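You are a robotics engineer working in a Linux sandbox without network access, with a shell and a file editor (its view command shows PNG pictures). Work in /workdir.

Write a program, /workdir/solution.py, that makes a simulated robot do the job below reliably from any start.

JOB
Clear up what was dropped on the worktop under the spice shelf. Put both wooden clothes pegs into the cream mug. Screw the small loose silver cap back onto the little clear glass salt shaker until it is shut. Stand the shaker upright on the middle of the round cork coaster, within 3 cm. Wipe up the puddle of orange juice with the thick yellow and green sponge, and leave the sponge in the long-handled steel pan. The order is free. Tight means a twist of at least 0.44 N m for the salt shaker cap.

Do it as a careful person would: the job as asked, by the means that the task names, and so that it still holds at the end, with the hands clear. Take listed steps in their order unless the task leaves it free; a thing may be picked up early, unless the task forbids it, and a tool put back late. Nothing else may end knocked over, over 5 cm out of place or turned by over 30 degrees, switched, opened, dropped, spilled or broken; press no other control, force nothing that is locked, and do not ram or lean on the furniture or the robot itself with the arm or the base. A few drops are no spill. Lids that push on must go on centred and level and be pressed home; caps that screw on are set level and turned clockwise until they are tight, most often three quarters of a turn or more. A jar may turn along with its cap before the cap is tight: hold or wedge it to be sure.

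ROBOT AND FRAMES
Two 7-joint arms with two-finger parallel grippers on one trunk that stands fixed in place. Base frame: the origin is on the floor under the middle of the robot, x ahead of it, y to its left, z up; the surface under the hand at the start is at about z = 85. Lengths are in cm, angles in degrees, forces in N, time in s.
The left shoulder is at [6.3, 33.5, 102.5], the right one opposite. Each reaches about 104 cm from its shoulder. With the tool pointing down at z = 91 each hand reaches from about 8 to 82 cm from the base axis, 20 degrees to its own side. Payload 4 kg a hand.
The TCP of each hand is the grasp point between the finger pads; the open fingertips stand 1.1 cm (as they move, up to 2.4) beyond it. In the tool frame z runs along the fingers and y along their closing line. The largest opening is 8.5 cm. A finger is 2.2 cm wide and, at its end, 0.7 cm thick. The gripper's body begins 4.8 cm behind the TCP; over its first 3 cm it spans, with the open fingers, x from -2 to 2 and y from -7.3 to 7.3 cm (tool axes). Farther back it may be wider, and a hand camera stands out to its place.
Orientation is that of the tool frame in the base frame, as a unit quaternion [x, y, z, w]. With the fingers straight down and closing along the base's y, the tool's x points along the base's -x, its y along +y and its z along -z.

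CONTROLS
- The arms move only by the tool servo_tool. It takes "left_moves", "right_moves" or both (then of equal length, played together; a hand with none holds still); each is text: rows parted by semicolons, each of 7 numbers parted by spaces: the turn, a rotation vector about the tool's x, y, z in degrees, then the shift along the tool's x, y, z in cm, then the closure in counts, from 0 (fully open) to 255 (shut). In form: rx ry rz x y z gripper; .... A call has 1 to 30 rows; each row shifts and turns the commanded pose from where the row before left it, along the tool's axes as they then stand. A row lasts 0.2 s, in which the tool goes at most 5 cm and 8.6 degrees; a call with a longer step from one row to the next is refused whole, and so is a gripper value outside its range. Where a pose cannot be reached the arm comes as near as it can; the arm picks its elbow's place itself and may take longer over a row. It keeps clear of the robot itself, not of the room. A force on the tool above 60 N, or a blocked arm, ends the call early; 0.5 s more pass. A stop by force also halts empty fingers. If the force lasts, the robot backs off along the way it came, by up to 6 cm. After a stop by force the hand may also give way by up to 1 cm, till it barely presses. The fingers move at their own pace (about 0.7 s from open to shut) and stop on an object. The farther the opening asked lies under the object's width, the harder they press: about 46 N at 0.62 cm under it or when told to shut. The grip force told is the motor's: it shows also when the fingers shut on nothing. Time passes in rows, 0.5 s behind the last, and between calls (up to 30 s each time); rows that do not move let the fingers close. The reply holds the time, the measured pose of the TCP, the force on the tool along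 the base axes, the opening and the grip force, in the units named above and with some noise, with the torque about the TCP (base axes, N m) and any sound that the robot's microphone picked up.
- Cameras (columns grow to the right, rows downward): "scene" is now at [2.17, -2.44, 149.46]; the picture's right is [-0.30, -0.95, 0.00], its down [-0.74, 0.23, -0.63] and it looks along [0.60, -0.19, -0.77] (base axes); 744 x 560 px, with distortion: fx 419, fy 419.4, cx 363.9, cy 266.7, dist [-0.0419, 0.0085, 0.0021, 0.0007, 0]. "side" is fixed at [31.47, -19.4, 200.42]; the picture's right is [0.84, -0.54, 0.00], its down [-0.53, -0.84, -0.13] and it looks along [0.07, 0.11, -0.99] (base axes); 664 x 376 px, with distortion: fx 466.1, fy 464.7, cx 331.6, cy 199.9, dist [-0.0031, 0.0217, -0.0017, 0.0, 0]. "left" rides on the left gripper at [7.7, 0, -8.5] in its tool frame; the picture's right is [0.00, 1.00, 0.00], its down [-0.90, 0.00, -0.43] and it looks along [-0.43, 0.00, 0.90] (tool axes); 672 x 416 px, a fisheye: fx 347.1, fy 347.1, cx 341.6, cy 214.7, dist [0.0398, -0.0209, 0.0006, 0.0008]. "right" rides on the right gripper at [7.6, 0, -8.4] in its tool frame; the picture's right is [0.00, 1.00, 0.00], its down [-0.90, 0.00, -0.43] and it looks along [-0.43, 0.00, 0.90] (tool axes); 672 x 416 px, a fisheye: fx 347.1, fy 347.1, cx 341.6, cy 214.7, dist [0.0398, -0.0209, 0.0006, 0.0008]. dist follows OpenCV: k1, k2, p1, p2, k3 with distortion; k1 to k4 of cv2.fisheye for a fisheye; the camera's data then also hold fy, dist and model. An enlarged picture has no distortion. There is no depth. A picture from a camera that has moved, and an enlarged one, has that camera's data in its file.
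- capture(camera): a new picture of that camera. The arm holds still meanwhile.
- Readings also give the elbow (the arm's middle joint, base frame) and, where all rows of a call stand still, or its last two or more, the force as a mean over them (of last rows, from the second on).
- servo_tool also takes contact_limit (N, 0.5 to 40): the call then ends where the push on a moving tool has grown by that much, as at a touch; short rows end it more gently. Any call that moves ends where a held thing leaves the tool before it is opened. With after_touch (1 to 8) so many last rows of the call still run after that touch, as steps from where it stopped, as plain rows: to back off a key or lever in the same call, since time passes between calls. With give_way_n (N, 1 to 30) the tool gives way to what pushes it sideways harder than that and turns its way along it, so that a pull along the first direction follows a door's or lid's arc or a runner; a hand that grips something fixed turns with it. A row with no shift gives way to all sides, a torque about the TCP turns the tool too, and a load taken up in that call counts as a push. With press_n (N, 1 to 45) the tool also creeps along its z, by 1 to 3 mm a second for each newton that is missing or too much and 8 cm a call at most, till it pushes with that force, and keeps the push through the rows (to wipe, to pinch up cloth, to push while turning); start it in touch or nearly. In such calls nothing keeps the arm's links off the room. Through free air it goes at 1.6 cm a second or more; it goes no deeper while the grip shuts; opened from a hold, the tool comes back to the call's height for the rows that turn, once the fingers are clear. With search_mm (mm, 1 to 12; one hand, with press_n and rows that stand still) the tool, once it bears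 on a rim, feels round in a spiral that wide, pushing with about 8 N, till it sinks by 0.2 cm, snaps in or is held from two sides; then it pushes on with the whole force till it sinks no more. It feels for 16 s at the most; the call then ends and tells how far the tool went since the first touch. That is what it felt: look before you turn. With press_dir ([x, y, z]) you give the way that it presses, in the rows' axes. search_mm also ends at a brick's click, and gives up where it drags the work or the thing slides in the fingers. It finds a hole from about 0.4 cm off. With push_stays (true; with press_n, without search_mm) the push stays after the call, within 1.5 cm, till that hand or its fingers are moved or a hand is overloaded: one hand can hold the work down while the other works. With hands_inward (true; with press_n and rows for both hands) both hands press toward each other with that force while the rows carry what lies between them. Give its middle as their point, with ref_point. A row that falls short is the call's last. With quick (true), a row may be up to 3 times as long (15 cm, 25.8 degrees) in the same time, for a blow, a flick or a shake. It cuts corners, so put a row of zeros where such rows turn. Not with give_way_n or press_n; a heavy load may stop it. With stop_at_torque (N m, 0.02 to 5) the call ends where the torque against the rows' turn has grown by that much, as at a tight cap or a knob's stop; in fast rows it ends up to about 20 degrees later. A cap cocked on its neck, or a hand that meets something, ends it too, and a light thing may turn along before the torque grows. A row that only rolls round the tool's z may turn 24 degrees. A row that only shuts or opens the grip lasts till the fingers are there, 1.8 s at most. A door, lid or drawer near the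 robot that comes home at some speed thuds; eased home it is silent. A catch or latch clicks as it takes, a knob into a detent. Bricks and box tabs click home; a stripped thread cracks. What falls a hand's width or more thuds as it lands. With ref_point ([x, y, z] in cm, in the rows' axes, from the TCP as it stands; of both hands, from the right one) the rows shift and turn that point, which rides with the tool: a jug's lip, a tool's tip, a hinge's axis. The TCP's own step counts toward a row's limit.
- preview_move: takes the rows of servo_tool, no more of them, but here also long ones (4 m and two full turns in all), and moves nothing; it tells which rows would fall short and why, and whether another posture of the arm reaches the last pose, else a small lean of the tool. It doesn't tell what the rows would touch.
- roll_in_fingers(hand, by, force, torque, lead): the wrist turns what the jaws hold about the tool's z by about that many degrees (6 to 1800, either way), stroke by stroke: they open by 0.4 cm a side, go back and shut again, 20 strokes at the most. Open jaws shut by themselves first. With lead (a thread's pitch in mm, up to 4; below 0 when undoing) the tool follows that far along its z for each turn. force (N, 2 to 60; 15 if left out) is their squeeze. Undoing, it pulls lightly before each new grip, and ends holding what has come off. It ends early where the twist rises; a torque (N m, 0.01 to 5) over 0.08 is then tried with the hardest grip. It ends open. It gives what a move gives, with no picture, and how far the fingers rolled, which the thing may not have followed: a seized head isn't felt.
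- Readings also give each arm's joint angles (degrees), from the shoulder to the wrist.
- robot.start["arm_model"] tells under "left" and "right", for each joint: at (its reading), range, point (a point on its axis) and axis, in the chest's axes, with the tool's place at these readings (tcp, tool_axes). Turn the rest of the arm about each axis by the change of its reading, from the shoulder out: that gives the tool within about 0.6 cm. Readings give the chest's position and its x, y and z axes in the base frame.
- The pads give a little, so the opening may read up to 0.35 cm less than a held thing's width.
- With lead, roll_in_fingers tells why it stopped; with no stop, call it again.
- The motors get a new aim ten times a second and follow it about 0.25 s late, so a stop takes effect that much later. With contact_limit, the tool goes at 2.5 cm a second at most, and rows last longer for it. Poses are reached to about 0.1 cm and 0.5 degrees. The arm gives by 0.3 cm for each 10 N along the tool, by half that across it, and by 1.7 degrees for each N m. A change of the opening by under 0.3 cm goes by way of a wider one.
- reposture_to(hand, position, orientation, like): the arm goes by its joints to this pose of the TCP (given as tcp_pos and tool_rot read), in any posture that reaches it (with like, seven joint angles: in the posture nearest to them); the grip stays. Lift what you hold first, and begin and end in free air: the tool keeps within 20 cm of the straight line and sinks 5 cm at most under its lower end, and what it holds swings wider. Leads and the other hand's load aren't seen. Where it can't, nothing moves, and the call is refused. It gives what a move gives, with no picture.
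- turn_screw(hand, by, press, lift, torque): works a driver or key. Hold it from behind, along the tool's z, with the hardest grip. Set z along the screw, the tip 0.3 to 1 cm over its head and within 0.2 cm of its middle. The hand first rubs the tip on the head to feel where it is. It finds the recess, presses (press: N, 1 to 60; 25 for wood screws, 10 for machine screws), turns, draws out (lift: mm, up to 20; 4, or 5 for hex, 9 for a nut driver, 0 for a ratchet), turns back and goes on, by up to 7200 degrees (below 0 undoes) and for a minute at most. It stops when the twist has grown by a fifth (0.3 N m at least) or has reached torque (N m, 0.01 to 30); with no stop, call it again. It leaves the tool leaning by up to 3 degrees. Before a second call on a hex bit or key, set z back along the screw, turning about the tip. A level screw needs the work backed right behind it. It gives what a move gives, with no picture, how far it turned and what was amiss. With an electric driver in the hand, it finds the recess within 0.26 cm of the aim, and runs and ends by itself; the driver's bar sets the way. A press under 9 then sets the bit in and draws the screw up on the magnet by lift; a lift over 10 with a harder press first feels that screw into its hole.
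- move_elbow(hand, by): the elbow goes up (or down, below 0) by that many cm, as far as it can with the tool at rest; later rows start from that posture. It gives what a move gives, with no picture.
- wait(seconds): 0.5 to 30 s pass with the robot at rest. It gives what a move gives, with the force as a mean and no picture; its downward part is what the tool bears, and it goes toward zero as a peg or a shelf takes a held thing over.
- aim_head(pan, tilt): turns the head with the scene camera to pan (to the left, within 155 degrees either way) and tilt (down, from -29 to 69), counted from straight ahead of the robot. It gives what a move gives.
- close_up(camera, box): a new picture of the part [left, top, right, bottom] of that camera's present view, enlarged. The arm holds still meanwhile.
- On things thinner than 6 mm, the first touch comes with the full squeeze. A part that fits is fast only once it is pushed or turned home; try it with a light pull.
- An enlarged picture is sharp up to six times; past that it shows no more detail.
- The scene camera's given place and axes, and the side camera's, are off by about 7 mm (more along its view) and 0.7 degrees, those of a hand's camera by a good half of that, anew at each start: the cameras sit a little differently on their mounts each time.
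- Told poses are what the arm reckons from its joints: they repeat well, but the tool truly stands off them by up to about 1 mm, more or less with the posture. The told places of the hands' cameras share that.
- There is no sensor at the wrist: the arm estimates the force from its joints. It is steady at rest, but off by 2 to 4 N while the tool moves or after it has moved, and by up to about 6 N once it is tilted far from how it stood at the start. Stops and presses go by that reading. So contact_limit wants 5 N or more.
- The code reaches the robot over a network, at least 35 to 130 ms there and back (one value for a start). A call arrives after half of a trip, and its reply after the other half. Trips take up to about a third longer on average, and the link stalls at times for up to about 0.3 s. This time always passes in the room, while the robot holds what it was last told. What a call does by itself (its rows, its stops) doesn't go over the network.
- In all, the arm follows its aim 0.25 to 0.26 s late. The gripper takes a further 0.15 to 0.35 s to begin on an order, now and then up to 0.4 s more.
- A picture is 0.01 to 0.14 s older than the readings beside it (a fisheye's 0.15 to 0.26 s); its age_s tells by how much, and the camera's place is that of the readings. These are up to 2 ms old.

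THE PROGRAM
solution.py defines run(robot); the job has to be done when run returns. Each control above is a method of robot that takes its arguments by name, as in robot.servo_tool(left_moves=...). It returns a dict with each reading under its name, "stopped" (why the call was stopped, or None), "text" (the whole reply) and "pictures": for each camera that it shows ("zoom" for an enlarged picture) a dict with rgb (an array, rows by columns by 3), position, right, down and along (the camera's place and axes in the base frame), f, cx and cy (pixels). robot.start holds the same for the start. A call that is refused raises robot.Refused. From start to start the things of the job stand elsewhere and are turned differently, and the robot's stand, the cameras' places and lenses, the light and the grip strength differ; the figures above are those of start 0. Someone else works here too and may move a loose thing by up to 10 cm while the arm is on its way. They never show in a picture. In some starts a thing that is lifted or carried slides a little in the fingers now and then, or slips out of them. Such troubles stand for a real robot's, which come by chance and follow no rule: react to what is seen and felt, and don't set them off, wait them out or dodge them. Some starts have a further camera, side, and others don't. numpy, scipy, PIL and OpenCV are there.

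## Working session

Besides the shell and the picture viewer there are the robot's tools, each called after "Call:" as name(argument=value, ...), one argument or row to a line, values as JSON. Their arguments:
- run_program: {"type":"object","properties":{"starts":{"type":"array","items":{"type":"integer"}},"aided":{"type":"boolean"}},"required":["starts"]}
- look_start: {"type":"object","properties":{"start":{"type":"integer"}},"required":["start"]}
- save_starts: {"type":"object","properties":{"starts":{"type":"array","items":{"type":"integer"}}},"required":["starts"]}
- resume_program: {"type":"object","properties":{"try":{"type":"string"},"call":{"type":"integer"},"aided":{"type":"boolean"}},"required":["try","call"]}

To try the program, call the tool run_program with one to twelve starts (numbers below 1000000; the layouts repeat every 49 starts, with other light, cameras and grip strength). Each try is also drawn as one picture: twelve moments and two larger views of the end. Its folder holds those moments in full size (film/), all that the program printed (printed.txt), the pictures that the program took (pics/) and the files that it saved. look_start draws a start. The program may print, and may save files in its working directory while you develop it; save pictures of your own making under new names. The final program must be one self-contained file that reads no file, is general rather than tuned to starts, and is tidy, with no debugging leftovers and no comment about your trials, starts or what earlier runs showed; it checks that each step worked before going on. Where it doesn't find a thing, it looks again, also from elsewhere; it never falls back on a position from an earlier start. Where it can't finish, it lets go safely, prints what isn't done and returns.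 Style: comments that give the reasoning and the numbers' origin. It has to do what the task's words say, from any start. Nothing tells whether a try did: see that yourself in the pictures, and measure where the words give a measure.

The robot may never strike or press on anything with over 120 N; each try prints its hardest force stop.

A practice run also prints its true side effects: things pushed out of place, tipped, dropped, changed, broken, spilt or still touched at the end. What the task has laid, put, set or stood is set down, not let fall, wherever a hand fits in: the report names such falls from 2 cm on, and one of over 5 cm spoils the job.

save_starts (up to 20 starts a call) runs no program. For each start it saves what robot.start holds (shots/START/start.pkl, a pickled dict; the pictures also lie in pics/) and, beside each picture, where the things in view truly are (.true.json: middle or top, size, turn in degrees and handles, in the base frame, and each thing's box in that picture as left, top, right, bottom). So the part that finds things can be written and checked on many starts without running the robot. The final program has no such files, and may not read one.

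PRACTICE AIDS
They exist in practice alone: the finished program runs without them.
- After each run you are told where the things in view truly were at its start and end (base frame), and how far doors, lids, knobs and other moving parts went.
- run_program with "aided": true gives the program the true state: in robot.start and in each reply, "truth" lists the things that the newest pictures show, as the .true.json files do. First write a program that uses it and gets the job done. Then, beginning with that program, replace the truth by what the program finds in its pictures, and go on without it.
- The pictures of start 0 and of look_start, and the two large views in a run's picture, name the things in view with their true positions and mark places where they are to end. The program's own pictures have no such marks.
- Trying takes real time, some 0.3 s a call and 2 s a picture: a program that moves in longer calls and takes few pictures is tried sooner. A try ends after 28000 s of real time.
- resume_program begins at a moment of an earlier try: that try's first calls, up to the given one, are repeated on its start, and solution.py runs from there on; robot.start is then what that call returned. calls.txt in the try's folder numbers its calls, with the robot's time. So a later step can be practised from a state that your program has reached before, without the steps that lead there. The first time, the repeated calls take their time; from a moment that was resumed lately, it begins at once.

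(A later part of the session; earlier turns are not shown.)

```bash
cd /workdir; cat src/80_hands.py
```

```text
# ---------------------------------------------------------------------------
# Picking up and setting down
# ---------------------------------------------------------------------------

class NoWay(Trouble):
    """No safe move was found; another step may make room."""


@dataclass
class Hold:
    """A thing as it stands, and the pose in which a hand takes it."""
    solid: Solid
    pose: np.ndarray
    width: float

    @property
    def load(self):
        spheres = self.solid.filling()
        return np.c_[(spheres[:, :3] - self.pose[:3]) @ axes_of(self.pose), spheres[:, 3]]

    def level(self, xy, bottom, turns):
        """The poses that hold the thing as it stood, but at a new place and turned."""
        turn = rotation(np.outer(turns, UP))[:, :2, :2]
        return np.c_[xy + turn @ (self.pose[:2] - self.solid.xy), np.full(len(turn), self.pose[2] + bottom - self.solid.bottom),
                     turn @ self.pose[3:5], self.pose[5] + turns]


@dataclass
class Grip:
    """How the fingers take a kind of thing; all are openings in cm."""
    approach: tuple  # on the way in: the usual one, then one for tight places
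    asked: float
    held: tuple      # the readings between which the thing is in the hand
    release: float


# A peg reads 1.3, or 0.85 where its tails are pinched.  The sponge is only squashed
# to 3.9, at which it pushes back with 6 N.  The pads give by up to 0.35.
GRIPS = {"peg": Grip((3.2, 2.3), 0.0, (0.5, 1.7), 2.5), "cap": Grip((5.4, 4.7), 0.0, (3.2, 3.9), 5.0),
         "shaker": Grip((6.6, 5.4), 0.0, (3.3, 4.5), 5.6), "sponge": Grip((8.2, 7.2), 3.9, (3.5, 4.5), 8.2)}
TURNS = np.arange(0.0, 360, 15)
GUARD = 9  # N; a push that ends a careful move.  The reading's own error is up to 6.


def options(rows):
    """Columns of arrays from rows of values."""
    return [np.array(column, float) for column in zip(*rows)]


def peg_grips(peg):
    """(pose, hover, cost) rows.  A peg taken by its end, with the fingers leaning
    along it, can be lowered upright into the mug, where the hand doesn't fit.
    The nose gives a firmer hold than the thin, springy tails."""
    for end, lean, inward, camera, steep in itertools.product((0, 180), (45, 30, 15, 0), (0, 1.3, 2.6), (0, 180), (0, 1)):
        towards = peg.yaw + end
        # The pad's lowest corner comes just over the worktop, so far from the end that the pad covers it.
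        corner = [1.1 if camera else -1.1, 0, tip_reach(1.3)]
        spot = np.r_[peg.xy - (3.7 - 0.02 * lean - inward) * heading(towards), peg.bottom + 0.15]
        pose = placed(make_pose(peg.xy, 0, towards + camera, lean, towards), corner, spot)
        hover = shifted(backed(pose, 2.0 if steep else 6.0), z=6.0 if steep else 1.5)
        yield pose, hover, (45 - lean) / 45 + inward / 2 + 0.5 * steep + camera / 180 + 3 * (end == 0)


def sponge_grips(sponge):
    """Across its width, with the pads' lowest corner 1.3 cm over its underside,
    so that they stay off the worktop in wiping."""
    for end, lean, camera in itertools.product((0, 180), (0, 15, 30, 45), (0, 180)):
        towards = sponge.yaw + end
        corner = [1.1 if camera else -1.1, 0, tip_reach(3.9)]
        spot = np.r_[sponge.xy - (1.1 - lean / 45) * heading(towards), sponge.bottom + 1.3 - lean / 150]
        pose = placed(make_pose(sponge.xy, 0, towards + camera, lean, towards), corner, spot)
        yield pose, shifted(backed(pose, 4.0), z=3.0 + (sponge.bottom > TABLE) * 3), lean / 45 + camera / 180 * (lean > 0)


def cap_grips(cap):
    """From straight above, since the wrist is to turn the cap about its own axis."""
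    for yaw in TURNS:
        pose = make_pose(cap.xy, cap.bottom + CAP_GRIP, yaw)
        yield pose, shifted(pose, z=6.5), 0.0


def shaker_grips(shaker):
    """By the body, with the middle of the pads 4.6 cm over the foot."""
    for yaw, lean in itertools.product(TURNS, (0, 20, 40, 60)):
        pose = placed(make_pose(shaker.xy, 0, yaw, lean), [0, 0, 0.8], np.r_[shaker.xy, shaker.bottom + 4.6])
        yield pose, shifted(backed(pose, 7.0), z=2.0), abs(lean - 30) / 40


CAP_GRIP = 2.55  # the TCP's height over the cap's lower edge, with the fingertips just short of that edge
GRIP_POSES = {"peg": peg_grips, "sponge": sponge_grips, "cap": cap_grips, "shaker": shaker_grips}


def favouring(costs, plan):
    """Costs that keep to an earlier plan's option as long as it can be done."""
    return costs - 20.0 * (np.arange(len(costs)) == (plan.option if plan else -1))


class Hands:
    """Takes and sets down things, with a look before and a check after."""

    def __init__(self, motion, eyes):
        self.motion, self.eyes = motion, eyes
        self.holds = {}

    def approach(self, plan, replan, target):
        """Goes to a plan's first pose, looks, and plans anew, until the hand waits
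        at the right place: the target may be moved while the arm is on its way."""
        hand = plan.hand
        for _ in range(5):
            self.carry(hand, plan.route)
            self.eyes.check(hand, target)
            plan = replan(plan)
            if plan is None:
                raise Trouble(f"the {hand} hand finds no way to the {target} any more")
            if steps_between(self.motion.pose(hand), plan.poses[0], 1.5, 15) < 1:
                self.carry(hand, plan.poses[0])
                return plan
        raise Trouble(f"the {hand} hand does not settle at the {target}")

    def holding(self, hand):
        hold = self.holds[hand]
        low, high = GRIPS[kind_of(hold.solid.name)].held
        return low < self.motion.opening(hand) < high and self.motion.reading[hand + "_gripper_force"] > 1.5

    def carry(self, hand, waypoints, speed=3.0, **limits):
        """A move that must get to its end, with the load still in the hand."""
        stopped = self.motion.follow(hand, waypoints, speed, **limits)
        self.keep_hold(hand)
        if stopped:
            raise Trouble(f"the {hand} hand was stopped: {stopped}")

    def keep_hold(self, hand):
        if hand in self.holds and not self.holding(hand):
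            raise Trouble(f"the {self.forget(hand).solid.name} is not in the {hand} hand")

    def forget(self, hand):
        self.motion.load[hand] = NO_LOAD
        return self.holds.pop(hand)

    def feel_to(self, hand, pose, slack, limit=GUARD):
        """Goes slowly to a pose; a touch may end the move so much before it."""
        stopped = self.motion.follow(hand, pose, 0.5, contact_limit=limit)
        self.keep_hold(hand)
        if np.linalg.norm(self.motion.pose(hand)[:3] - pose[:3]) > slack:
            raise Trouble(f"the {hand} hand met something on its way in: {stopped}")

    # -- picking up --------------------------------------------------------

    def plan_pick(self, name, onward, hands=HANDS, earlier=None):
        """The plan for the grip that is best together with what is to follow.
        onward(plan, hold) gives the cost of the rest, which is infinite if it can't be done."""
        solid, grip = self.eyes.thing(name), GRIPS[kind_of(name)]
        poses, hovers, base_costs = options(GRIP_POSES[kind_of(name)](solid))
        touching, best = (name, "worktop", "pad", "coaster"), (np.inf, None)
        for opening in grip.approach:
            legs = [Leg(hovers, opening), Leg(poses, opening, touching=touching),
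                    *(Leg(shifted(poses, z=z), grip.held[1], None, touching, (name,)) for z in (0, 1.5))]
            for hand in hands:
                costs = favouring(base_costs, earlier)
                for _ in range(12):
                    plan = self.motion.plan(hand, legs, costs)
                    if plan is None or plan.cost + 2 > best[0]:
                        break
                    total = plan.cost + onward(plan, Hold(solid, plan.poses[1], grip.held[1]))
                    if total < best[0]:
                        best = total, plan
                    costs[np.abs(poses - poses[plan.option]).max(1) < 0.01] = np.inf
                    if earlier and best[1]:
                        break
            if best[1]:
                break
        return best[1]

    def pick(self, name, onward, hands=HANDS):
        """Returns the hand that has taken the thing."""
        plan = self.plan_pick(name, onward, hands)
        if plan is None:
            raise NoWay(f"no hand has a way to take the {name}")
        hand, grip = plan.hand, GRIPS[kind_of(name)]
        self.motion.set_fingers(hand, plan.opening)
        plan = self.approach(plan, partial(self.plan_pick, name, onward, [hand]), name)
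        if abs(self.motion.opening(hand) - plan.opening) > 0.3:
            self.motion.set_fingers(hand, plan.opening)
        self.feel_to(hand, plan.poses[1], 0.5)
        width = self.motion.set_fingers(hand, grip.asked)
        self.holds[hand] = Hold(self.eyes.things[name], self.motion.pose(hand), width)
        self.keep_hold(hand)
        del self.eyes.things[name]
        self.motion.load[hand] = self.holds[hand].load
        self.carry(hand, plan.poses[-1], 1.0)
        return hand

    # -- setting down ------------------------------------------------------

    def plan_drop(self, hand, hold, ways, touching, after=None, earlier=None):
        """A plan over (pose, hover, retreat, cost) options of where to let go."""
        poses, hovers, retreats, costs = ways
        taken, release = (hold.solid.name,), GRIPS[kind_of(hold.solid.name)].release
        legs = [Leg(hovers, hold.width, hold.load, ("worktop",), taken), Leg(poses, hold.width, hold.load, touching, taken),
                Leg(poses, release, None, touching, taken), Leg(retreats, release, None, touching, taken)]
        return self.motion.plan(hand, legs, favouring(costs, earlier), after)

    def onward(self, ways, touching):
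        """For pick(): the cost of setting the thing down afterwards."""
        def cost(plan, hold):
            rest = self.plan_drop(plan.hand, hold, ways(hold), touching, after=plan)
            return rest.cost if rest else np.inf
        return cost

    def drop(self, hand, ways, touching, target, slack):
        """Sets the load down by the best of ways(hold), in or on a target that is
        looked at on the way and again before the fingers open."""
        hold = self.holds[hand]

        def replan(earlier=None):
            return self.plan_drop(hand, hold, ways(hold), touching, earlier=earlier)

        for _ in range(3):
            plan = replan()
            if plan is None:
                raise NoWay(f"there is no way to set the {hold.solid.name} down")
            plan = self.approach(plan, replan, target)
            self.feel_to(hand, plan.poses[1], slack)
            if target is None or not self.eyes.has_left(target, hand):
                self.let_go(hand)
                self.carry(hand, plan.poses[-1], 2.0)
                return plan
            self.carry(hand, plan.poses[0], 2.0)
        raise Trouble(f"the {target} does not stay in its place")

    def let_go(self, hand):
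        self.motion.set_fingers(hand, GRIPS[kind_of(self.forget(hand).solid.name)].release)

    @staticmethod
    def standing(xy, bottom, hold):
        """Ways to stand a thing at a place, as it stood before."""
        poses = hold.level(xy, bottom, TURNS)
        return poses, shifted(poses, z=1.6), shifted(backed(poses, 6.0), z=2.0), np.zeros(len(poses))

    def stand(self, hand, xy, bottom, target=None):
        hold = self.holds[hand]
        plan = self.drop(hand, partial(self.standing, xy, bottom), ("worktop", "coaster"), target, 1.2)
        solid, yaw = hold.solid, hold.solid.yaw + plan.poses[1][5] - hold.pose[5]
        self.eyes.things[solid.name] = replace(solid, yaw=yaw).at(xy, bottom)

    def put_back(self, hand):
        """Sets the load down where it was, or on the nearest free place that the hand gets to."""
        solid = self.holds[hand].solid
        places = [(solid.xy, solid.bottom)] + [(xy, TABLE) for xy in self.eyes.free_places(solid)]
        for xy, bottom in places:
            try:
                return self.stand(hand, xy, bottom)
            except NoWay:
                continue
        self.motion.follow(hand, shifted(self.motion.pose(hand), z=-25.0), 0.5, contact_limit=6)
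        self.let_go(hand)

    def back_off(self, hand):
        """An empty hand lets go of what it steadies and draws back from among the things."""
        if self.motion.reading[hand + "_gripper_force"] > 1.5:
            self.motion.set_fingers(hand, self.motion.opening(hand) + 2.4)
        pose = self.motion.pose(hand)
        if pose[2] < TABLE + 11:
            self.motion.follow(hand, shifted(backed(pose, 5.0), z=1.0), 0.5, contact_limit=GUARD)
```

```bash
cd /workdir; cat src/85_job.py
```

```text
# ---------------------------------------------------------------------------
# The job
# ---------------------------------------------------------------------------

MUG_FLOOR = TABLE + 0.7
TIGHT = 0.44                     # N m, from the task
SEATED = TABLE + 7.05 + CAP_GRIP  # the TCP's height when the cap has sunk 0.75 cm over the neck, onto its thread
OFF_CAP = 6.0                    # an opening at which no finger brushes the cap and turns it back
TILT = 10                        # degrees, which dips the cap's edge 0.3 cm


def hooking(xy, yaw, side, offset, height, tilt=0.0, twist=0.0):
    """The pose that holds the middle of the cap's opening at a height, off the shaker's
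    axis towards one finger's side, and with the edge on that side dipped."""
    across = side * heading(yaw + 90)
    return placed(np.r_[0, 0, 0, -tilt * across, yaw + twist], [0, 0, CAP_GRIP], np.r_[xy + offset * across, height])


class Job:
    ATTEMPTS = 5  # for each step

    def __init__(self, robot):
        self.motion = Motion(robot)
        self.eyes = Eyes(self.motion)
        self.hands = Hands(self.motion, self.eyes)
        self.pegs_in_mug = 0
        self.turned, self.tight = 0.0, False  # the cap

    # -- the pegs ----------------------------------------------------------

    def into_mug(self, hold):
        """Ways to lower a peg into the mug: as upright and as deep as the hand allows."""
        mug, load = self.eyes.thing("mug"), hold.load[:, :3]
        middle, tip = load.mean(0), load[np.argmax(np.linalg.norm(load, axis=1))]
        # The lean that would hang the peg straight down; its sign tells the camera's side.
        upright = -bearing([tip[2] - middle[2], tip[0] - middle[0]])
        rows = []
        for yaw, tilt in itertools.product(TURNS, (0, 15, 30, 45)):
            pose = make_pose(mug.xy, 0, yaw, upright - np.sign(upright) * tilt)
            axes = axes_of(pose)
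            for aside, fall in itertools.product((0, -0.8, 0.8), (1.0, 1.8, 3.0, 4.4)):
                place = np.r_[mug.xy + aside * heading(yaw) - (axes @ middle)[:2], MUG_FLOOR + fall + 0.5 - (axes @ tip)[2]]
                rows.append((np.r_[place, pose[3:]], mug.top + 1.8 - MUG_FLOOR - fall, 2 * fall + tilt / 30 + abs(aside) / 2))
        poses, rises, costs = options(rows)
        hovers = poses + np.outer(rises, np.r_[UP, 0, 0, 0])
        return poses, hovers, poses + np.outer(0.7 * rises, np.r_[UP, 0, 0, 0]), costs

    def put_peg_away(self, name):
        self.eyes.thing("mug")
        hand = self.hands.pick(name, self.hands.onward(self.into_mug, ()))
        # The second peg may come to rest on the first, a little higher up.
        self.hands.drop(hand, self.into_mug, (), "mug", 3.5)
        self.pegs_in_mug += 1

    # -- the juice and the sponge ------------------------------------------

    def into_pan(self, hold):
        """Ways to lay the sponge in the pan: as low as the open fingers' knuckles clear its rim."""
        gaps = (0.4, 0.9, 1.4, 1.9)
        poses = np.vstack([hold.level(self.eyes.thing("pan").xy, PAN_FLOOR + gap, TURNS) for gap in gaps])
        return poses, shifted(poses, z=7.8), shifted(poses, z=6.0), 4 * np.repeat(gaps, len(TURNS))

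    def plan_wipe(self, hand, hold, after=None, earlier=None):
        """A round of two strokes over the wet places, with the sponge's broad side
        ahead.  The sponge's middle goes past the juice's edge where there is room."""
        rounds, costs = [], []
        for turn, (past, cost) in itertools.product(TURNS, ((1.5, 0), (0, 2), (-1.5, 4))):
            frame = np.array([heading(hold.solid.yaw + turn), heading(hold.solid.yaw + turn + 90)])
            spread = self.eyes.juice @ frame.T
            centre, half = (spread.max(0) + spread.min(0)) / 2, np.ptp(spread, axis=0) / 2
            lane, stroke = np.clip(half[0] - 2.5, 0.5, 3.5), max(half[1] + past, 2.0)
            corners = (centre + [(-lane, -stroke), (-lane, stroke), (lane, stroke), (lane, -stroke)]) @ frame
            rounds.append([hold.level(xy, TABLE, np.array([turn]))[0] for xy in corners])
            costs.append(cost)
        rounds = np.array(rounds).transpose(1, 0, 2)
        above = shifted(rounds[0], z=4.0)
        legs = [Leg(poses, hold.width, hold.load, ("worktop",), ("sponge",), 0.6) for poses in (above, *rounds, rounds[0], above)]
        return self.motion.plan(hand, legs, favouring(np.array(costs, float), earlier), after)

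    def wipe(self, hand):
        """Wipes until the pictures show the place dry, and then it is dry."""
        hold, motion = self.hands.holds[hand], self.motion
        for _ in range(5):
            plan = self.plan_wipe(hand, hold)
            if plan is None:
                raise Trouble("there is no way to wipe the juice")
            plan = self.hands.approach(plan, lambda earlier: self.plan_wipe(hand, hold, earlier=earlier), None)
            # The force reading is off by a few newtons, which shows while the sponge is in the air.
            push = float(np.clip(7 + motion.reading[hand + "_contact_force"][2], 3, 13))
            motion.follow(hand, shifted(plan.poses[1], z=-0.6), 0.5, contact_limit=6)
            for _ in range(3):
                corners = plan.poses[2:-1].copy()
                corners[:, 2] = motion.pose(hand)[2]
                self.hands.carry(hand, corners, 1.5, press_n=push)
            self.hands.carry(hand, plan.poses[-1], 1.5)
            self.look_for_juice(hand)
            if not len(self.eyes.juice):
                return
        raise Trouble("the juice is still there after wiping")

    def look_for_juice(self, hand):
        """Takes the sponge aside until the head or the hand's camera sees all of the wiped place."""
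        hold, puddle = self.hands.holds[hand], self.eyes.puddle
        here = self.motion.pose(hand)
        poses = [hold.level(puddle + distance * heading(here[5] + angle), TABLE + 6, np.array([here[5] - hold.pose[5]]))[0]
                 for distance in (10, 13) for angle in (180, 135, -135, 90, -90)]
        self.motion.travel(hand, poses, np.tile([0, 1, 1, 3, 3], 2))
        self.hands.keep_hold(hand)
        scene = self.eyes.look("scene")
        self.eyes.find_juice([self.eyes.look(hand), self.eyes.zoom(scene, np.r_[puddle, TABLE], 16)])

    def wipe_up(self):
        def onward(plan, hold):
            wiping = self.plan_wipe(plan.hand, hold, plan) if len(self.eyes.juice) else replace(plan, cost=0)
            return wiping.cost + self.hands.onward(self.into_pan, ())(wiping, hold) if wiping else np.inf

        if self.eyes.puddle is None:
            raise Trouble("the juice has not been found")
        self.eyes.thing("pan")
        hand = self.hands.pick("sponge", onward)
        if len(self.eyes.juice):
            self.wipe(hand)
        hold = self.hands.holds[hand]
        plan = self.hands.drop(hand, self.into_pan, (), "pan", 2.0)
        sponge = replace(hold.solid, yaw=hold.solid.yaw + plan.poses[1][5] - hold.pose[5])
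        self.eyes.things["sponge"] = sponge.at(self.eyes.things["pan"].xy, PAN_FLOOR)

    # -- the shaker --------------------------------------------------------

    def plan_holder(self, hand, xy, costs, other=None):
        """The hand that holds the shaker comes almost level, with the pads' tips past
        its axis, which keeps that hand's camera out of the upper hand's way."""
        poses = np.array([placed(make_pose(xy, 0, yaw, lean), [0, 0, 1.0], np.r_[xy, TABLE + height])
                          for yaw in TURNS for lean, height in ((75, 3.3), (80, 3.7))])
        legs = [Leg(shifted(backed(poses, 6.0), z=1.0), 7.0, None, (), ("cap",), other=other),
                Leg(poses, 7.0, None, ("shaker",), ("cap",), other=other)]
        return self.motion.plan(hand, legs, costs)

    def plan_turner(self, hand, xy, load, holder=None, after=None, earlier=None):
        """The upper hand waits over the shaker, tilts the cap both ways on its neck,
        makes a stroke and leaves, all beside the holding arm's spheres."""
        strokes = np.repeat([90, 60, 40], len(TURNS))
        middles = np.array([make_pose(xy, SEATED, yaw) for yaw in np.tile(TURNS, 3)])
        half = np.outer(strokes / 2, [0, 0, 0, 0, 0, 1])
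        wait = Leg(shifted(middles, z=4.5), 3.6, load, ("worktop",), ("cap",))
        tilts = [np.array([hooking(xy, pose[5], side, -0.45, SHAPES["shaker"].top, TILT) for pose in middles]) for side in (1, -1)]
        work = [(poses, 3.6) for poses in tilts] + [(poses, OFF_CAP) for poses in (middles + half, middles - half, wait.poses)]
        legs = [wait, replace(wait, other=holder, margin=1.0)]
        legs += [Leg(poses, opening, None, ("shaker",), ("cap",), other=holder) for poses, opening in work]
        return self.motion.plan(hand, legs, favouring((90 - strokes) / 20, earlier), after)

    def plan_capping(self, hand, xy, load, after=None, earlier=None):
        """The plans of the upper hand and of the holder, or None twice."""
        holder, costs = other_hand(hand), np.tile([0.0, 0.5], len(TURNS))
        for _ in range(8):
            holding = self.plan_holder(holder, xy, costs, NO_LOAD)
            if holding is None:
                break
            plan = self.plan_turner(hand, xy, load, self.motion.body(holder, holding.joints, 3.7), after, earlier)
            if plan:
                return replace(plan, cost=plan.cost + holding.cost), holding
            costs[holding.option] = np.inf
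        return None, None

    def make_room_for_capping(self):
        """Returns the hands that could turn the cap.  Under the shelf or between other
        things two hands can't work; the shaker is then first stood somewhere better."""
        things, shaker = self.eyes.things, self.eyes.thing("shaker")
        try:
            for xy in [shaker.xy] + self.eyes.free_places(shaker):
                things["shaker"] = shaker.at(xy, shaker.bottom)
                plans = [plan for plan, _ in (self.plan_capping(hand, xy, NO_LOAD) for hand in HANDS) if plan]
                if plans:
                    break
            else:
                raise NoWay("there is no room to work on the shaker with both hands")
        finally:
            things["shaker"] = shaker
        if xy is not shaker.xy:
            hand = self.hands.pick("shaker", self.hands.onward(partial(Hands.standing, xy, TABLE), ("worktop",)))
            self.hands.stand(hand, xy, TABLE)
            self.eyes.park(hand)
        return [plan.hand for plan in sorted(plans, key=lambda plan: plan.cost)]

    def close_shaker(self):
        """One hand brings the cap over the shaker, the other takes hold of the glass,
        and the first sets the cap on and turns it."""
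        eyes, hands, motion = self.eyes, self.hands, self.motion

        def onward(plan, hold):
            rest, _ = self.plan_capping(plan.hand, eyes.thing("shaker").xy, hold.load, after=plan)
            return rest.cost if rest else np.inf

        def replan(earlier=None):
            nonlocal holding
            plan, holding = self.plan_capping(hand, eyes.thing("shaker").xy, motion.load[hand], earlier=earlier)
            return plan

        uppers = self.make_room_for_capping()
        hand = uppers[0] if eyes.capped else hands.pick("cap", onward, uppers)
        holder, holding = other_hand(hand), None
        if eyes.capped:
            motion.set_fingers(hand, OFF_CAP)
        plan = replan()
        if plan is None:
            raise Trouble("the hands find no way to the shaker")
        plan = hands.approach(plan, replan, "shaker")
        holding = self.take_hold_of_shaker(holder, holding)
        xy = eyes.things["shaker"].xy
        plan = self.plan_turner(hand, xy, motion.load[hand], earlier=plan)
        if plan is None:
            raise Trouble("the upper hand finds no way past the holding one")
        wait, *_, start, end, _ = plan.poses
        hands.carry(hand, plan.route)
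        if eyes.capped:
            hands.feel_to(hand, np.r_[xy, SEATED, wait[3:]], 0.5)
        else:
            self.seat_cap(hand, xy, wait[5])
        start[:3] = motion.pose(hand)[:3]
        self.tighten(hand, start, start[5] - end[5])
        hands.carry(hand, wait, 1.5)
        motion.set_fingers(holder, 7.0)
        hands.carry(holder, holding.poses[0], 1.5)
        eyes.park(holder)

    def take_hold_of_shaker(self, hand, intended):
        """Grips the glass from the side, if possible in the intended way, and notes
        where it then stands: the fingers push it onto their middle plane."""
        motion, eyes = self.motion, self.eyes
        costs = 2 * np.abs(wrap(np.repeat(TURNS, 2) - intended.poses[1][5]) / 15) ** 2

        def replan(_=None):
            return self.plan_holder(hand, eyes.things["shaker"].xy, favouring(costs, intended))

        plan = replan()
        if plan is None:
            raise Trouble("the holding hand finds no way to the shaker")
        motion.set_fingers(hand, 7.0)
        plan = self.hands.approach(plan, replan, "shaker")
        self.hands.feel_to(hand, plan.poses[1], 0.5)
        low, high = GRIPS["shaker"].held
        if not low < motion.set_fingers(hand, 0) < high:
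            raise Trouble("the shaker is not between the fingers")
        shaker, (position, axes) = eyes.things["shaker"], motion.tool(hand)
        shaker.xy = shaker.xy + axes[:2, 1] * ((position[:2] - shaker.xy) @ axes[:2, 1])
        return plan

    def seat_cap(self, hand, xy, yaw):
        """The cap has 0.3 mm of play on the neck, less than can be seen.  So it is put on
        as one does it blind: tilted, with its low edge beside the neck, drawn across until
        that edge catches, and levelled with a wiggle.  Once it sinks, a push takes it onto
        the thread."""
        motion, hands = self.motion, self.hands
        # The lip's height as this grip feels it, with the cap set down well off the middle.
        hands.carry(hand, hooking(xy, yaw, 1, 0.6, SHAPES["shaker"].top + 0.6), 1.0)
        motion.servo(hand, np.zeros((12, 6)), press_n=5)
        lip = max(motion.pose(hand)[2] - CAP_GRIP, SHAPES["shaker"].top - 0.15)
        # One try catches the neck from 0.25 cm off; the later ones start further aside.
        for aside, side in itertools.product((0, 0.25, -0.25, 0.5, -0.5), (1, -1)):
            at = partial(hooking, xy + aside * heading(yaw), yaw, side)
            marks = [at(0.55, lip + 0.1, TILT), at(-0.45, lip + 0.1, TILT), at(-0.45, lip + 0.1, 0, -8),
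                     at(-0.3, lip + 0.1, 0, 8), at(-0.15, lip + 0.1, 0, -8)]
            hands.carry(hand, [shifted(motion.pose(hand), z=0.8), at(0.55, lip + 0.8, TILT), marks[0]], 0.4)
            motion.trace(hand, np.vstack([np.linspace(a, b, rows + 1)[1:] for a, b, rows
                                          in zip(marks, marks[1:], (10, 12, 4, 4))]), press_n=4.5)
            hands.keep_hold(hand)
            # On the lip it sinks by nothing, in the neck's mouth by 0.3 and onto the thread by 0.7.
            if motion.pose(hand)[2] < lip + CAP_GRIP - 0.17 and self.push_cap(hand, lip + CAP_GRIP - 0.55):
                hands.forget(hand)
                self.eyes.capped, self.eyes.things["shaker"].top = True, TABLE + SHUT_HEIGHT
                return
        hands.carry(hand, shifted(motion.pose(hand), z=4.0), 0.5)
        raise Trouble("the cap does not go onto the neck")

    def push_cap(self, hand, height):
        """Pushes harder and harder, then eases off; whether the TCP got below a height."""
        for force in (12, 18, 24):
            self.motion.servo(hand, np.zeros((8, 6)), press_n=force)
            sunk = self.motion.pose(hand)[2] < height
            if sunk:
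                break
        self.motion.servo(hand, np.zeros((4, 6)), press_n=3)
        return sunk

    def turn_cap(self, hand, start, angle, limit):
        """Grips the cap anew and turns it clockwise; whether the twist grew to the limit."""
        motion, (low, high) = self.motion, GRIPS["cap"].held
        motion.set_fingers(hand, OFF_CAP)
        self.hands.carry(hand, start)
        if not low < motion.set_fingers(hand, 0) < high:
            raise Trouble("the cap is not between the fingers")
        count = int(np.ceil(angle / 4))
        stopped = motion.servo(hand, [[0, 0, angle / count, 0, 0, 0]] * count, stop_at_torque=limit)
        self.turned += start[5] - motion.pose(hand)[5]
        if stopped and "torque grew" not in stopped:
            raise Trouble(f"the {hand} hand was stopped: {stopped}")
        return bool(stopped)

    def tighten(self, hand, start, stroke):
        """Turns stroke by stroke until the twist rises, then up to one and a half times
        what the task asks.  Weak fingers slip before that; they must then show, from a
        fresh grip, that the cap holds the twist asked for."""
        turn = partial(self.turn_cap, hand, start)
        for _ in range(int(640 / stroke)):  # the thread has about three quarters of a turn
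            if not turn(stroke, 0.9 * TIGHT):
                continue
            if self.turned < 150:  # too early: the cap has wedged above its thread
                self.push_cap(hand, 0.0)
            elif turn(28, 1.5 * TIGHT) or turn(28, 1.1 * TIGHT):
                self.tight = True
                self.motion.set_fingers(hand, OFF_CAP)
                return
        self.push_cap(hand, 0.0)
        raise Trouble("the cap turns without getting tight")

    def stand_shaker(self):
        def ways(hold):
            coaster = self.eyes.thing("coaster")
            return Hands.standing(coaster.xy, coaster.top, hold)

        self.eyes.thing("coaster")
        hand = self.hands.pick("shaker", self.hands.onward(ways, ("worktop", "coaster")))
        shaker = self.hands.holds[hand].solid
        self.hands.drop(hand, ways, ("worktop", "coaster"), "coaster", 1.2)
        coaster = self.eyes.things["coaster"]
        self.eyes.things["shaker"] = shaker.at(coaster.xy, coaster.top)

    # -- the whole ---------------------------------------------------------

    def open_steps(self):
        """What is still to do, as {words: action}.  Small things go first, to make room."""
        things, steps = self.eyes.things, {}
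        pegs = [name for name in things if kind_of(name) == "peg"]
        self.pegs_in_mug = min(self.pegs_in_mug, 2 - len(pegs))
        for name in pegs or ["peg"] * (self.pegs_in_mug < 2):
            steps[f"put the {name} into the mug"] = partial(self.put_peg_away, name)
        if self.eyes.puddle is None or len(self.eyes.juice) or not self.eyes.sponge_in_pan():
            steps["wipe up the juice and leave the sponge in the pan"] = self.wipe_up
        shaker, coaster = things.get("shaker"), things.get("coaster")
        if not self.tight:
            steps["screw the cap onto the shaker"] = self.close_shaker
        elif not (shaker and coaster and np.linalg.norm(shaker.xy - coaster.xy) < 2):
            steps["stand the shaker on the coaster"] = self.stand_shaker
        return steps

    def clear_hands(self):
        """Takes empty hands away, the upper one first, and then puts back what the others hold."""
        hands = self.hands
        empty = sorted(set(HANDS) - set(hands.holds), key=lambda hand: -self.motion.pose(hand)[2])
        for hand in empty:
            hands.back_off(hand)
        for hand in list(hands.holds):
            self.eyes.park(other_hand(hand))
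            hands.put_back(hand)

    def run(self):
        """Works the steps off, the one that has failed least first, until a fresh
        survey shows nothing left to do.  Returns what is not done."""
        failures, surveyed, disturbed = Counter(), False, True
        while failures["look"] < self.ATTEMPTS:
            step = "look"
            try:
                if disturbed:
                    self.clear_hands()
                    self.eyes.survey()
                    surveyed, disturbed = True, False
                steps = self.open_steps()
                left = [step for step in steps if failures[step] < self.ATTEMPTS]
                if not left and surveyed:
                    break
                if not left:
                    disturbed = True
                    continue
                step = min(left, key=lambda step: failures[step])
                print(f"{self.motion.reading['t']:.0f} s: {step}.")
                steps[step]()
                surveyed = False
                step = "look"
                for hand in HANDS:
                    self.eyes.park(hand)
                self.eyes.check()
            except Trouble as trouble:
                print(f"Trouble: {trouble}.")
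                failures[step] += 1
                disturbed = not isinstance(trouble, NoWay) or bool(self.hands.holds) or failures[step] % 2 == 0
        return list(self.open_steps())


def run(robot):
    left = Job(robot).run()
    print("Not done: " + "; ".join(left) + "." if left else "All done.")
```

```bash
cd /workdir; cat src/60_things.py src/40_room.py; cat dev/spy.py; cat tmp/mock.py
```

```text
# ---------------------------------------------------------------------------
# The things and how they are recognised
#
# Sizes and colours were measured in calibrated pictures of the things.
# ---------------------------------------------------------------------------

def shape(name, height, half=(0.0, 0.0), radius=0.0, wall=0.0):
    return Solid(name, np.zeros(2), TABLE + height, half, radius, wall=wall, bottom=TABLE)


# In the order in which they are looked for: the plainest first.
SHAPES = {solid.name: solid for solid in (
    shape("carton", 20.6, (3.05, 4.5)), shape("bottle", 27.3, (2.6, 2.6), 1.4),
    shape("pad", 0.9, (7.5, 5.0)), shape("coaster", 0.6, radius=5.0),
    shape("sponge", 3.2, (4.1, 2.6), 0.4), shape("mug", 9.5, radius=3.95, wall=0.45),
    shape("pan", 7.2, radius=7.3, wall=0.7), shape("cap", 1.3, radius=1.8),
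    shape("peg", 1.0, (3.6, 0.68)), shape("shaker", 7.8, radius=2.1))}
# Rims: (height over the worktop, radius, width) of the band of edges they show.
RIMS = {"mug": (9.45, 3.7, 0.18), "pan": (7.0, 7.05, 0.2), "cap": (1.3, 1.58, 0.07)}
# Tall things are found by the lower edge of their coloured print, at these heights.
TALL = {"carton": 0.7, "bottle": 6.0}
# Handles: (distance from the axis, height) of two points on their top, and half their width.
HANDLES = {"mug": ((4.7, 7.6), (6.4, 7.4), 0.55), "pan": ((12.0, 8.1), (20.5, 9.3), 1.1)}


def kind_of(name):
    return name.split()[0]


def with_handle(solid):
    """The solids that make up a thing; a handle points along the thing's yaw."""
    if solid.name not in HANDLES:
        return [solid]
    inner, outer, radius, top = (4.7, 7.0, 0.8, 8.4) if solid.name == "mug" else (8.0, 20.5, 1.4, 9.9)
    return [solid, Solid("handle", solid.xy + heading(solid.yaw) * (inner + outer) / 2, TABLE + top,
                         ((outer - inner) / 2, 0), radius, solid.yaw)]


def colour(kind, tone):
    """How well a tone fits a material, from 0 to 1.  All of the marble's colours,
    from slate to beige, lie on the line red = yellow / 2; wood and metal lie
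    on the red side of it, by a tint of 0.09 and 0.05."""
    red, yellow, light = np.moveaxis(tone, -1, 0)
    tint = red - yellow / 2
    if kind in ("sponge", "carton"):
        return ramp(red, -0.15, -0.3)
    if kind == "bottle":
        return ramp(yellow, 0.5, 0.8) * ramp(red, 0.3, 0.22) * ramp(red, -0.1, 0.0)
    if kind == "pad":
        return ramp(tint, 0.1, 0.2) * ramp(yellow, 0.35, 0.25)
    if kind == "coaster":
        return ramp(red, 0.14, 0.22) * ramp(red, 0.44, 0.37) * ramp(yellow, 0.1, 0.2)
    if kind == "juice":
        return ramp(red, 0.3, 0.38) * ramp(yellow, 0.3, 0.4)
    if kind == "peg":
        return ramp(tint, 0.015, 0.085) * ramp(yellow, 0.0, 0.12)
    if kind == "mug":
        return ramp(yellow, 0.0, 0.08) * ramp(red, 0.24, 0.18) * ramp(red, -0.05, 0.02)
    if kind == "mug handle":
        return ramp(light, 0.0, 1.2) * ramp(tint, -0.06, -0.02)
    if kind == "pan handle":
        return ramp(light, -0.1, -0.4) * ramp(tint, 0.02, 0.06)
    return ramp(tint, 0.01, 0.04) * ramp(yellow, 0.09, 0.02)  # bare metal


def outline_score(solid, field, step, yaw, band, from_front=False):
    """How much more of a colour lies within a solid's outline than in a band round
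    it.  A tall thing hides what is behind it, so only the band in front counts."""
    points = kernel_points(np.hypot(*solid.half) + solid.radius + band + step, step)
    outside = replace(solid, yaw=yaw).beside(points)
    inside = ramp(outside, step / 2, -step / 2)
    around = (1 - inside) * ramp(outside, band + step / 2, band - step / 2)
    if from_front:
        inside, around = inside * (points[..., 0] < -1), around * (points[..., 0] < -1)
    return average(field, inside) - average(field, around)


def ring_score(edges, step, radius, width):
    """How well the edges run along a circle: about 0.7 for a true rim."""
    points = kernel_points(radius + 2 * width + step, step)
    angle = np.arctan2(points[..., 1], points[..., 0])
    ring = np.exp(-0.5 * ((np.linalg.norm(points, axis=-1) - radius) / max(width, step / 2)) ** 2)
    return 2 / np.pi * (average(edges[..., 0], ring * np.cos(2 * angle))
                        + average(edges[..., 1], ring * np.sin(2 * angle)))


def disc_mean(field, step, radius):
    return average(field, np.linalg.norm(kernel_points(radius + step, step), axis=-1) <= radius)


def search(name, views, grid, known=(), yaws=None, allowed=True, height=0.0):
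    """The best place for a thing among the allowed cells of a grid, as (score, solid).
    Scores run up to about 1, and are -1 where nothing is seen.  Known things are
    no candidates.  The thing may be raised by a height."""
    kind = kind_of(name)
    solid, best = replace(SHAPES[kind], name=name), (-1.0, None)
    taken = np.zeros(grid.xy.shape[:2], bool)
    for other in known:
        taken |= other.beside(grid.xy) < 0.3
    if kind in RIMS:
        level, radius, width = RIMS[kind]
        tone = consensus(views, grid, TABLE + level + height)
        score = ring_score(edge_field(views, grid, TABLE + level + height), grid.step, radius, width)
        inside = np.maximum(colour(kind, tone), colour("sponge", tone) * (kind == "pan"))
        score *= 0.6 + 0.8 * np.nan_to_num(disc_mean(inside, grid.step, radius), nan=0.5)
        if kind == "cap":  # it mirrors the ceiling, which makes it brighter than the marble
            score *= 0.4 + 0.6 * ramp(outline_score(replace(solid, radius=radius), tone[..., 2], grid.step, 0, 0.6), 0, 0.6)
        scores = [(0.0, score * ~taken)]
    else:
        field = colour(kind, consensus(views, grid, TABLE + TALL[kind] if kind in TALL else solid.top - 0.2 + height))
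        field[taken] = 0
        if kind in TALL or not solid.half[0]:
            yaws = [0]
        scores = ((yaw, outline_score(solid, field, grid.step, yaw, 0.6 if kind == "peg" else 1.2, kind in TALL))
                  for yaw in (range(0, 180, 10) if yaws is None else yaws))
    for yaw, score in scores:
        cell, value = peak(np.where(allowed & np.isfinite(score), score, -1.0))
        if value > best[0]:
            best = value, replace(solid, yaw=float(yaw)).at(grid.place(cell), TABLE + height)
    return best


def search_near(solid, views, reach, known=()):
    """Searches within a reach of where a thing is taken to be: finely and at about
    the same yaw if the reach is short, else coarsely first."""
    size, fine = np.hypot(*solid.half) + solid.radius, reach < 2
    grid = Grid.around(solid.xy, size + reach + 1.3, (0.06 if size < 4 else 0.1) if fine else 0.15)
    allowed = np.linalg.norm(grid.xy - solid.xy, axis=-1) <= reach
    yaws = solid.yaw + np.arange(-12, 13, 2) if fine else None
    score, found = search(solid.name, views, grid, known, yaws, allowed, solid.bottom - TABLE)
    if found and not fine:
        return search_near(found, views, 0.8, known)
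    if found and kind_of(found.name) == "peg":
        found.yaw = nose_bearing(found, views)
    return score, found


def nose_bearing(peg, views):
    """A peg's middle line is wood towards its nose, but a dark gap between its tails."""
    ends = peg.xy + np.outer([1, -1], np.linspace(1.8, 3.4, 9))[..., None] * heading(peg.yaw)
    lead = 0.0
    for view in views:
        tone, seen = view.sample(np.dstack([ends, np.full((2, 9), peg.top)]), view.tone)
        lead += seen.all() * (tone[0, :, 2] - tone[1, :, 2]).mean()
    return peg.yaw if lead >= 0 else wrap(peg.yaw + 180)


def handle_bearing(solid, views):
    """(score, bearing) of the strip that stands out most in the handle's colour."""
    near, far, half = HANDLES[solid.name]
    angles, (reach, height) = np.arange(0, 360, 3), np.linspace(near, far, 8).T
    across = half * np.array([-2.4, -1.7, -0.5, 0, 0.5, 1.7, 2.4])
    points = np.empty((len(angles), len(across), len(reach), 3))
    points[..., :2] = solid.xy + (heading(angles).T[:, None, None] * reach[:, None]
                                  + heading(angles + 90).T[:, None, None] * across[:, None, None])
    points[..., 2] = TABLE + height
    votes = []
    for view in views:
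        tone, seen = view.sample(points.reshape(len(angles), -1, 3), view.tone)
        strips = np.where(seen, colour(solid.name + " handle", tone), np.nan).reshape(points.shape[:3]).mean(2)
        votes.append(strips[:, 2:5].mean(1) - np.maximum(strips[:, :2].mean(1), strips[:, 5:].mean(1)))
    score = np.nansum(votes, 0) / np.maximum(np.isfinite(votes).sum(0), 1)
    return score.max(), float(angles[np.argmax(score)])


def in_sight(view, solid, others):
    """The share of a thing's outline that neither the robot nor other things hide."""
    ring = heading(np.arange(0, 360, 30)).T
    outline = (ring * solid.radius + np.clip(2 * ring, -1, 1) * solid.half) @ [heading(solid.yaw), heading(solid.yaw + 90)]
    level = TABLE + TALL[solid.name] if solid.name in TALL else solid.top
    points = np.c_[solid.xy + outline, np.full(len(ring), level)]
    seen = view.sample(points[None])[1][0]
    sight = view.position - points
    rays = points + np.arange(0.5, 40, 1.0)[:, None, None] * sight / np.linalg.norm(sight, axis=1, keepdims=True)
    for other in others:
        seen &= (replace(other, wall=0.0).distance(rays) > 0).all(0)
    return seen.mean()


def wet_cells(views, grid, known):
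    """Where juice lies.  Single cells of its colour are grain."""
    wet = colour("juice", consensus(views, grid, TABLE)) > 0.5
    for solid in known:
        wet &= solid.beside(grid.xy) > 0.5
    return ndimage.binary_opening(wet, np.ones((2, 2)))


# ---------------------------------------------------------------------------
# The room
# ---------------------------------------------------------------------------

@dataclass
class Room:
    """Where the wall behind the worktop (x) and the one on its right (y) stand."""
    back: float
    side: float

    @property
    def front(self):
        return self.back - 63  # the worktop's depth

    @classmethod
    def measure(cls, views):
        """The worktop is darker than the walls, so each wall's foot is the
        line along which the pictures most steadily get brighter outwards."""
        grid = Grid((10, 110), (-80, 30), 0.25)
        maps = [view.sample(grid.at_height(TABLE)) for view in views]

        def border(axis, outwards, span, along):
            across, other = (grid.x, grid.y) if axis == 0 else (grid.y, grid.x)
            keep = (other > along[0]) & (other < along[1])
            votes, weight = np.zeros(len(across)), np.full(len(across), 0.2 * keep.sum())
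            for rgb, seen in maps:
                light = np.moveaxis(np.log(rgb.mean(2) + 8), axis, 0)[:, keep]
                light = ndimage.uniform_filter(light, (5, 9))
                seen = ndimage.minimum_filter1d(np.moveaxis(seen, axis, 0)[:, keep], 13, axis=0)
                step = outwards * (np.roll(light, -3, 0) - np.roll(light, 3, 0))
                votes += (np.tanh(step / 0.4) * seen).sum(1)
                weight += seen.sum(1)
            score = np.where((across > span[0]) & (across < span[1]), votes / weight, -1)
            return float(across[np.argmax(score)])

        back = border(0, 1, (72, 107), (-45, 25))
        return cls(back, border(1, -1, (-77, -42), (back - 60, back - 3)))

    def solids(self):
        """The fixtures, measured in pictures from the two walls: a shelf 25 cm
        deep, 46.5 cm over the worktop, with jars on it and brackets under it,
        and the tap, 110 to 121 cm from the side wall.  The robot's trunk is
        kept clear too, since rows would fall short near it."""
        return [block("wall", (-150, 200), (self.side - 50, self.side), (0, 300)),
                block("back wall", (self.back, self.back + 50), (-200, 200), (0, 300)),
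                block("worktop", (self.front, self.back + 50), (-200, 200), (0, TABLE)),
                block("shelf", (self.back - 25, self.back), (-200, 200), (TABLE + 46.5, 200)),
                block("brackets", (self.back - 9, self.back), (-200, 200), (TABLE + 35, 200)),
                block("tap", (self.back - 27, self.back), (self.side + 108, self.side + 123), (0, TABLE + 31)),
                Solid("trunk", np.zeros(2), 165, radius=10)]

    def grid(self, step):
        """The worktop from the side wall to the sink, which begins 88 cm from it."""
        return Grid((self.front - 1, self.back), (self.side, self.side + 90), step)


import pickle as _pickle, sys as _sys, copy as _copy, time as _time
_plain_run = run


class _Spy:
    def __init__(s, robot):
        s._r, s.start, s.Refused, s._f, s._n = robot, robot.start, robot.Refused, open("log.pkl", "wb"), 0
        s._put("start", {}, robot.start)

    def _put(s, name, args, reply):
        fr, stack, job = _sys._getframe(2), [], None
        while fr:
            stack.append(fr.f_code.co_name)
            if isinstance(fr.f_locals.get("self"), Job): job = fr.f_locals["self"]
            fr = fr.f_back
        r = dict(reply)
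        r["pictures"] = {k: {a: b for a, b in p.items() if a != "rgb"} for k, p in (reply.get("pictures") or {}).items()}
        st = {}
        if job is not None and hasattr(job, "hands"):
            E = job.eyes
            st = dict(things={k: dict(vars(v)) for k, v in E.things.items()}, room=(E.room.back, E.room.side), mounts=E.mounts,
                      holds={h: dict(solid=dict(vars(v.solid)), pose=v.pose, width=v.width) for h, v in job.hands.holds.items()},
                      load=job.motion.load, juice=len(E.juice), wary=E.wary)
        _pickle.dump(dict(n=s._n, name=name, args=args, reply=r, stack=stack, state=st, cpu=_time.process_time()), s._f); s._f.flush(); s._n += 1

    def __getattr__(s, name):
        def f(**args):
            try: reply = getattr(s._r, name)(**args)
            except s.Refused as e:
                s._put(name, args, dict(refused=str(e))); raise
            s._put(name, args, reply)
            return reply
        return f


def run(robot):
    np.set_printoptions(precision=2, suppress=True, linewidth=200)
    import builtins
    spy, n = _Spy(robot), [0]
    def say(*a):
        builtins.print("[%d]" % spy._n, *a)
        n[0] += str(a[0]).startswith("Trouble")
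        if n[0] >= _LIMIT: raise SystemExit
    globals()["print"] = say
    try: _plain_run(spy)
    except SystemExit: pass
_LIMIT = 4
"""Kinematic stand-in for the robot, with the eyes replaced by the saved truth: tests the planning alone."""
from lib import *
os.chdir('/workdir')
def truth(i):
    T={}
    for f in glob.glob(f'shots/{i}/pics/*.true.json'):
        for t in json.load(open(f))['things']:
            if 'centre' in t: T.setdefault(t['name'],{})[tuple(t['centre'])]=t
            elif 'top' in t and t['name']=='coaster': T.setdefault('coaster',{})[0]=dict(centre=t['top'])
    return {k:list(v.values()) for k,v in T.items()}
class Robot:
    class Refused(Exception): pass
    def __init__(s,i):
        s.start=pickle.load(open(f'shots/{i}/start.pkl','rb')); s.r={k:v for k,v in s.start.items() if k!='pictures'}; s.r['text']=''
        s.arms={h:Arm(s.start['arm_model'][h],s.start['chest position'],s.start['chest axes']) for h in HANDS}; s.turn=0
    def set(s,h,q):
        _,_,R,p=s.arms[h].forward(q[None]); s.r[h+'_joint angles']=q.tolist(); s.r[h+'_tcp_pos']=p[0].tolist(); s.r[h+'_tool_rot']=Rotation.from_matrix(R[0]).as_quat().tolist()
    def servo_tool(s,**a):
        h='left' if 'left_moves' in a else 'right'; rows=np.array([r.split() for r in a[h+'_moves'].split(';')],float); assert len(rows)<=30
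        q=np.array(s.r[h+'_joint angles']); p=np.array(s.r[h+'_tcp_pos']); R=Rotation.from_quat(s.r[h+'_tool_rot']).as_matrix()
        for r in rows:
            assert np.linalg.norm(r[3:6])<=5 and np.linalg.norm(r[:3])<=8.6
            p=p+R@r[3:6]; R=R@rotation(r[:3]); q=s.arms[h].follow(q[None],R[None],p[None],3)[0]
            if s.arms[h].slack(q)<0: sys.modules['lib'].print('  LIMIT',h,q.round())
            if 'stop_at_torque' in a: s.turn+=r[2]
        if a.get('press_n')==5: p=p+[0,0,95.35-p[2]]
        if a.get('press_n') in(4.5,12): p=p+[0,0,94.6-p[2]]
        q=s.arms[h].follow(q[None],R[None],p[None],3)[0]
        s.set(h,q); o=FULL_OPENING*(1-rows[-1,6]/255); f=0
        if abs(o-s.r[h+'_opening'])>0.05 and s.r[h+'_gripper_force']<1 or o>s.r[h+'_opening']+0.05:
            near=min(s.job.eyes.things.values(),key=lambda t:t.beside(p),default=None)
            if near and near.beside(p)<3 and p[2]<near.top+4 and kind_of(near.name) in GRIPS:
                w={'peg':1.3,'cap':3.64,'shaker':3.88 if p[2]<93 else 3.64,'sponge':3.95}[kind_of(near.name)]
                if o<w: o,f=w,40
            s.r[h+'_opening'],s.r[h+'_gripper_force']=o,f
        for k in HANDS: s.r[k+'_wrist_torque']=[0,0,-0.7*(s.turn>270)]
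        if 'press_dir' in a: s.wiped=True
        s.r['t']+=0.2*len(rows)+0.6; s.r['stopped']='the torque grew' if 'stop_at_torque' in a and s.turn>260 else None; return dict(s.r)
    def wait(s,seconds): return dict(s.r)
    def reposture_to(s,hand,position,orientation,like): s.set(hand,np.array(like)); return dict(s.r)
def setup(i):
    T=truth(i); r=Robot(i); job=Job(r); r.job=job; E=job.eyes; r.wiped=False
    E.room=Room(min((85,90,100),key=lambda b:abs(b-E.room.back)),min((-49.5,-54.6,-59.7),key=lambda b:abs(b-E.room.side)))
    def put(n,xy,yaw=0): E.things[n]=replace(SHAPES[kind_of(n)],name=n,xy=np.array(xy[:2],float),yaw=yaw)
    def survey():
        for h in HANDS: E.park(h)
        if E.wary:
            for n,k in(('cap','salt shaker cap'),('coaster','coaster'),('mug','mug'),('pan','milk pan'),('shaker','salt shaker'),('sponge','sponge'),('pad','scouring pad'),('carton','long life milk carton'),('bottle','sunflower oil bottle')):
                if k not in T:
                    d={'coaster':[36,E.room.side+9],'bottle':[E.room.back-7.5,E.room.side+69.7],'carton':[E.room.back-10,E.room.side+38],'cap':[32,1],'pad':[30,14]}[n]; put(n,d); continue
                t=T[k][0]; c=np.array(t['centre'][:2]); yaw=t.get('yaw',0) if n in('mug','pan','pad') else 0
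                if n=='mug': c=c-1.9*heading(yaw)
                if n=='pan': c=c-7.3*heading(yaw)
                if n=='sponge':
                    C=np.array(t['corners']); e=max((C[1]-C[0],C[2]-C[1]),key=np.linalg.norm); yaw=bearing(e)
                put(n,c,yaw)
            for k,t in enumerate(T['clothes peg']): put('peg %d'%(k+1),t['centre'],t['yaw'])
            E.puddle=np.array([E.room.back-22.3,E.room.side+54]); E.juice=E.puddle+3.4*heading(np.arange(0,360,10)).T
        E.wary=False
    E.survey=survey; E.check=lambda *a:None; E.has_left=lambda *a:False; E.look=E.zoom=lambda *a:None; E.seek=lambda *a:(0,None)
    def fj(v): E.juice=np.zeros((0,2))
    E.find_juice=fj
    return job,r
def mock(i):
    job,r=setup(i)
    H=job.hands; pk,dr=H.pick,H.drop
    def pick(n,*a):
        h=pk(n,*a); p=H.holds[h].pose; log.append('%s %s L%.0f y%.0f'%(n,h[0],np.linalg.norm(p[3:5]),p[5])); return h
    def drop(h,*a):
        hold=H.holds[h]; pl=dr(h,*a); p=pl.poses[1]; z=(hold.load[:,:3]@axes_of(p).T+p[:3])[:,2].min()-hold.load[0,3]
        log[-1]+=' ->L%.0f y%.0f z%.1f'%(np.linalg.norm(p[3:5]),p[5],z); return pl
    tg=job.tighten
    def tighten(h,s,st): log.append('hold y%.0f top %.0f-%.0f'%(job.motion.pose(other_hand(h))[5],s[5],st)); tg(h,s,st)
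    H.pick,H.drop,job.tighten=pick,drop,tighten; log=[]
    import builtins,lib; P=builtins.print
    lib.print=lambda *a:(log.append('!!'+str(a)) if 'Trouble' in str(a[0]) or 'LIMIT' in str(a[0]) or 'Putting' in str(a[0]) else None)
    t=time.time(); left=job.run(); lib.print=P
    print(i,left,'%.0fs/%.0fs'%(r.r['t'],time.time()-t),' | '.join(log),flush=True)
if __name__=='__main__':
    for i in sys.argv[1:]: mock(int(i))
```

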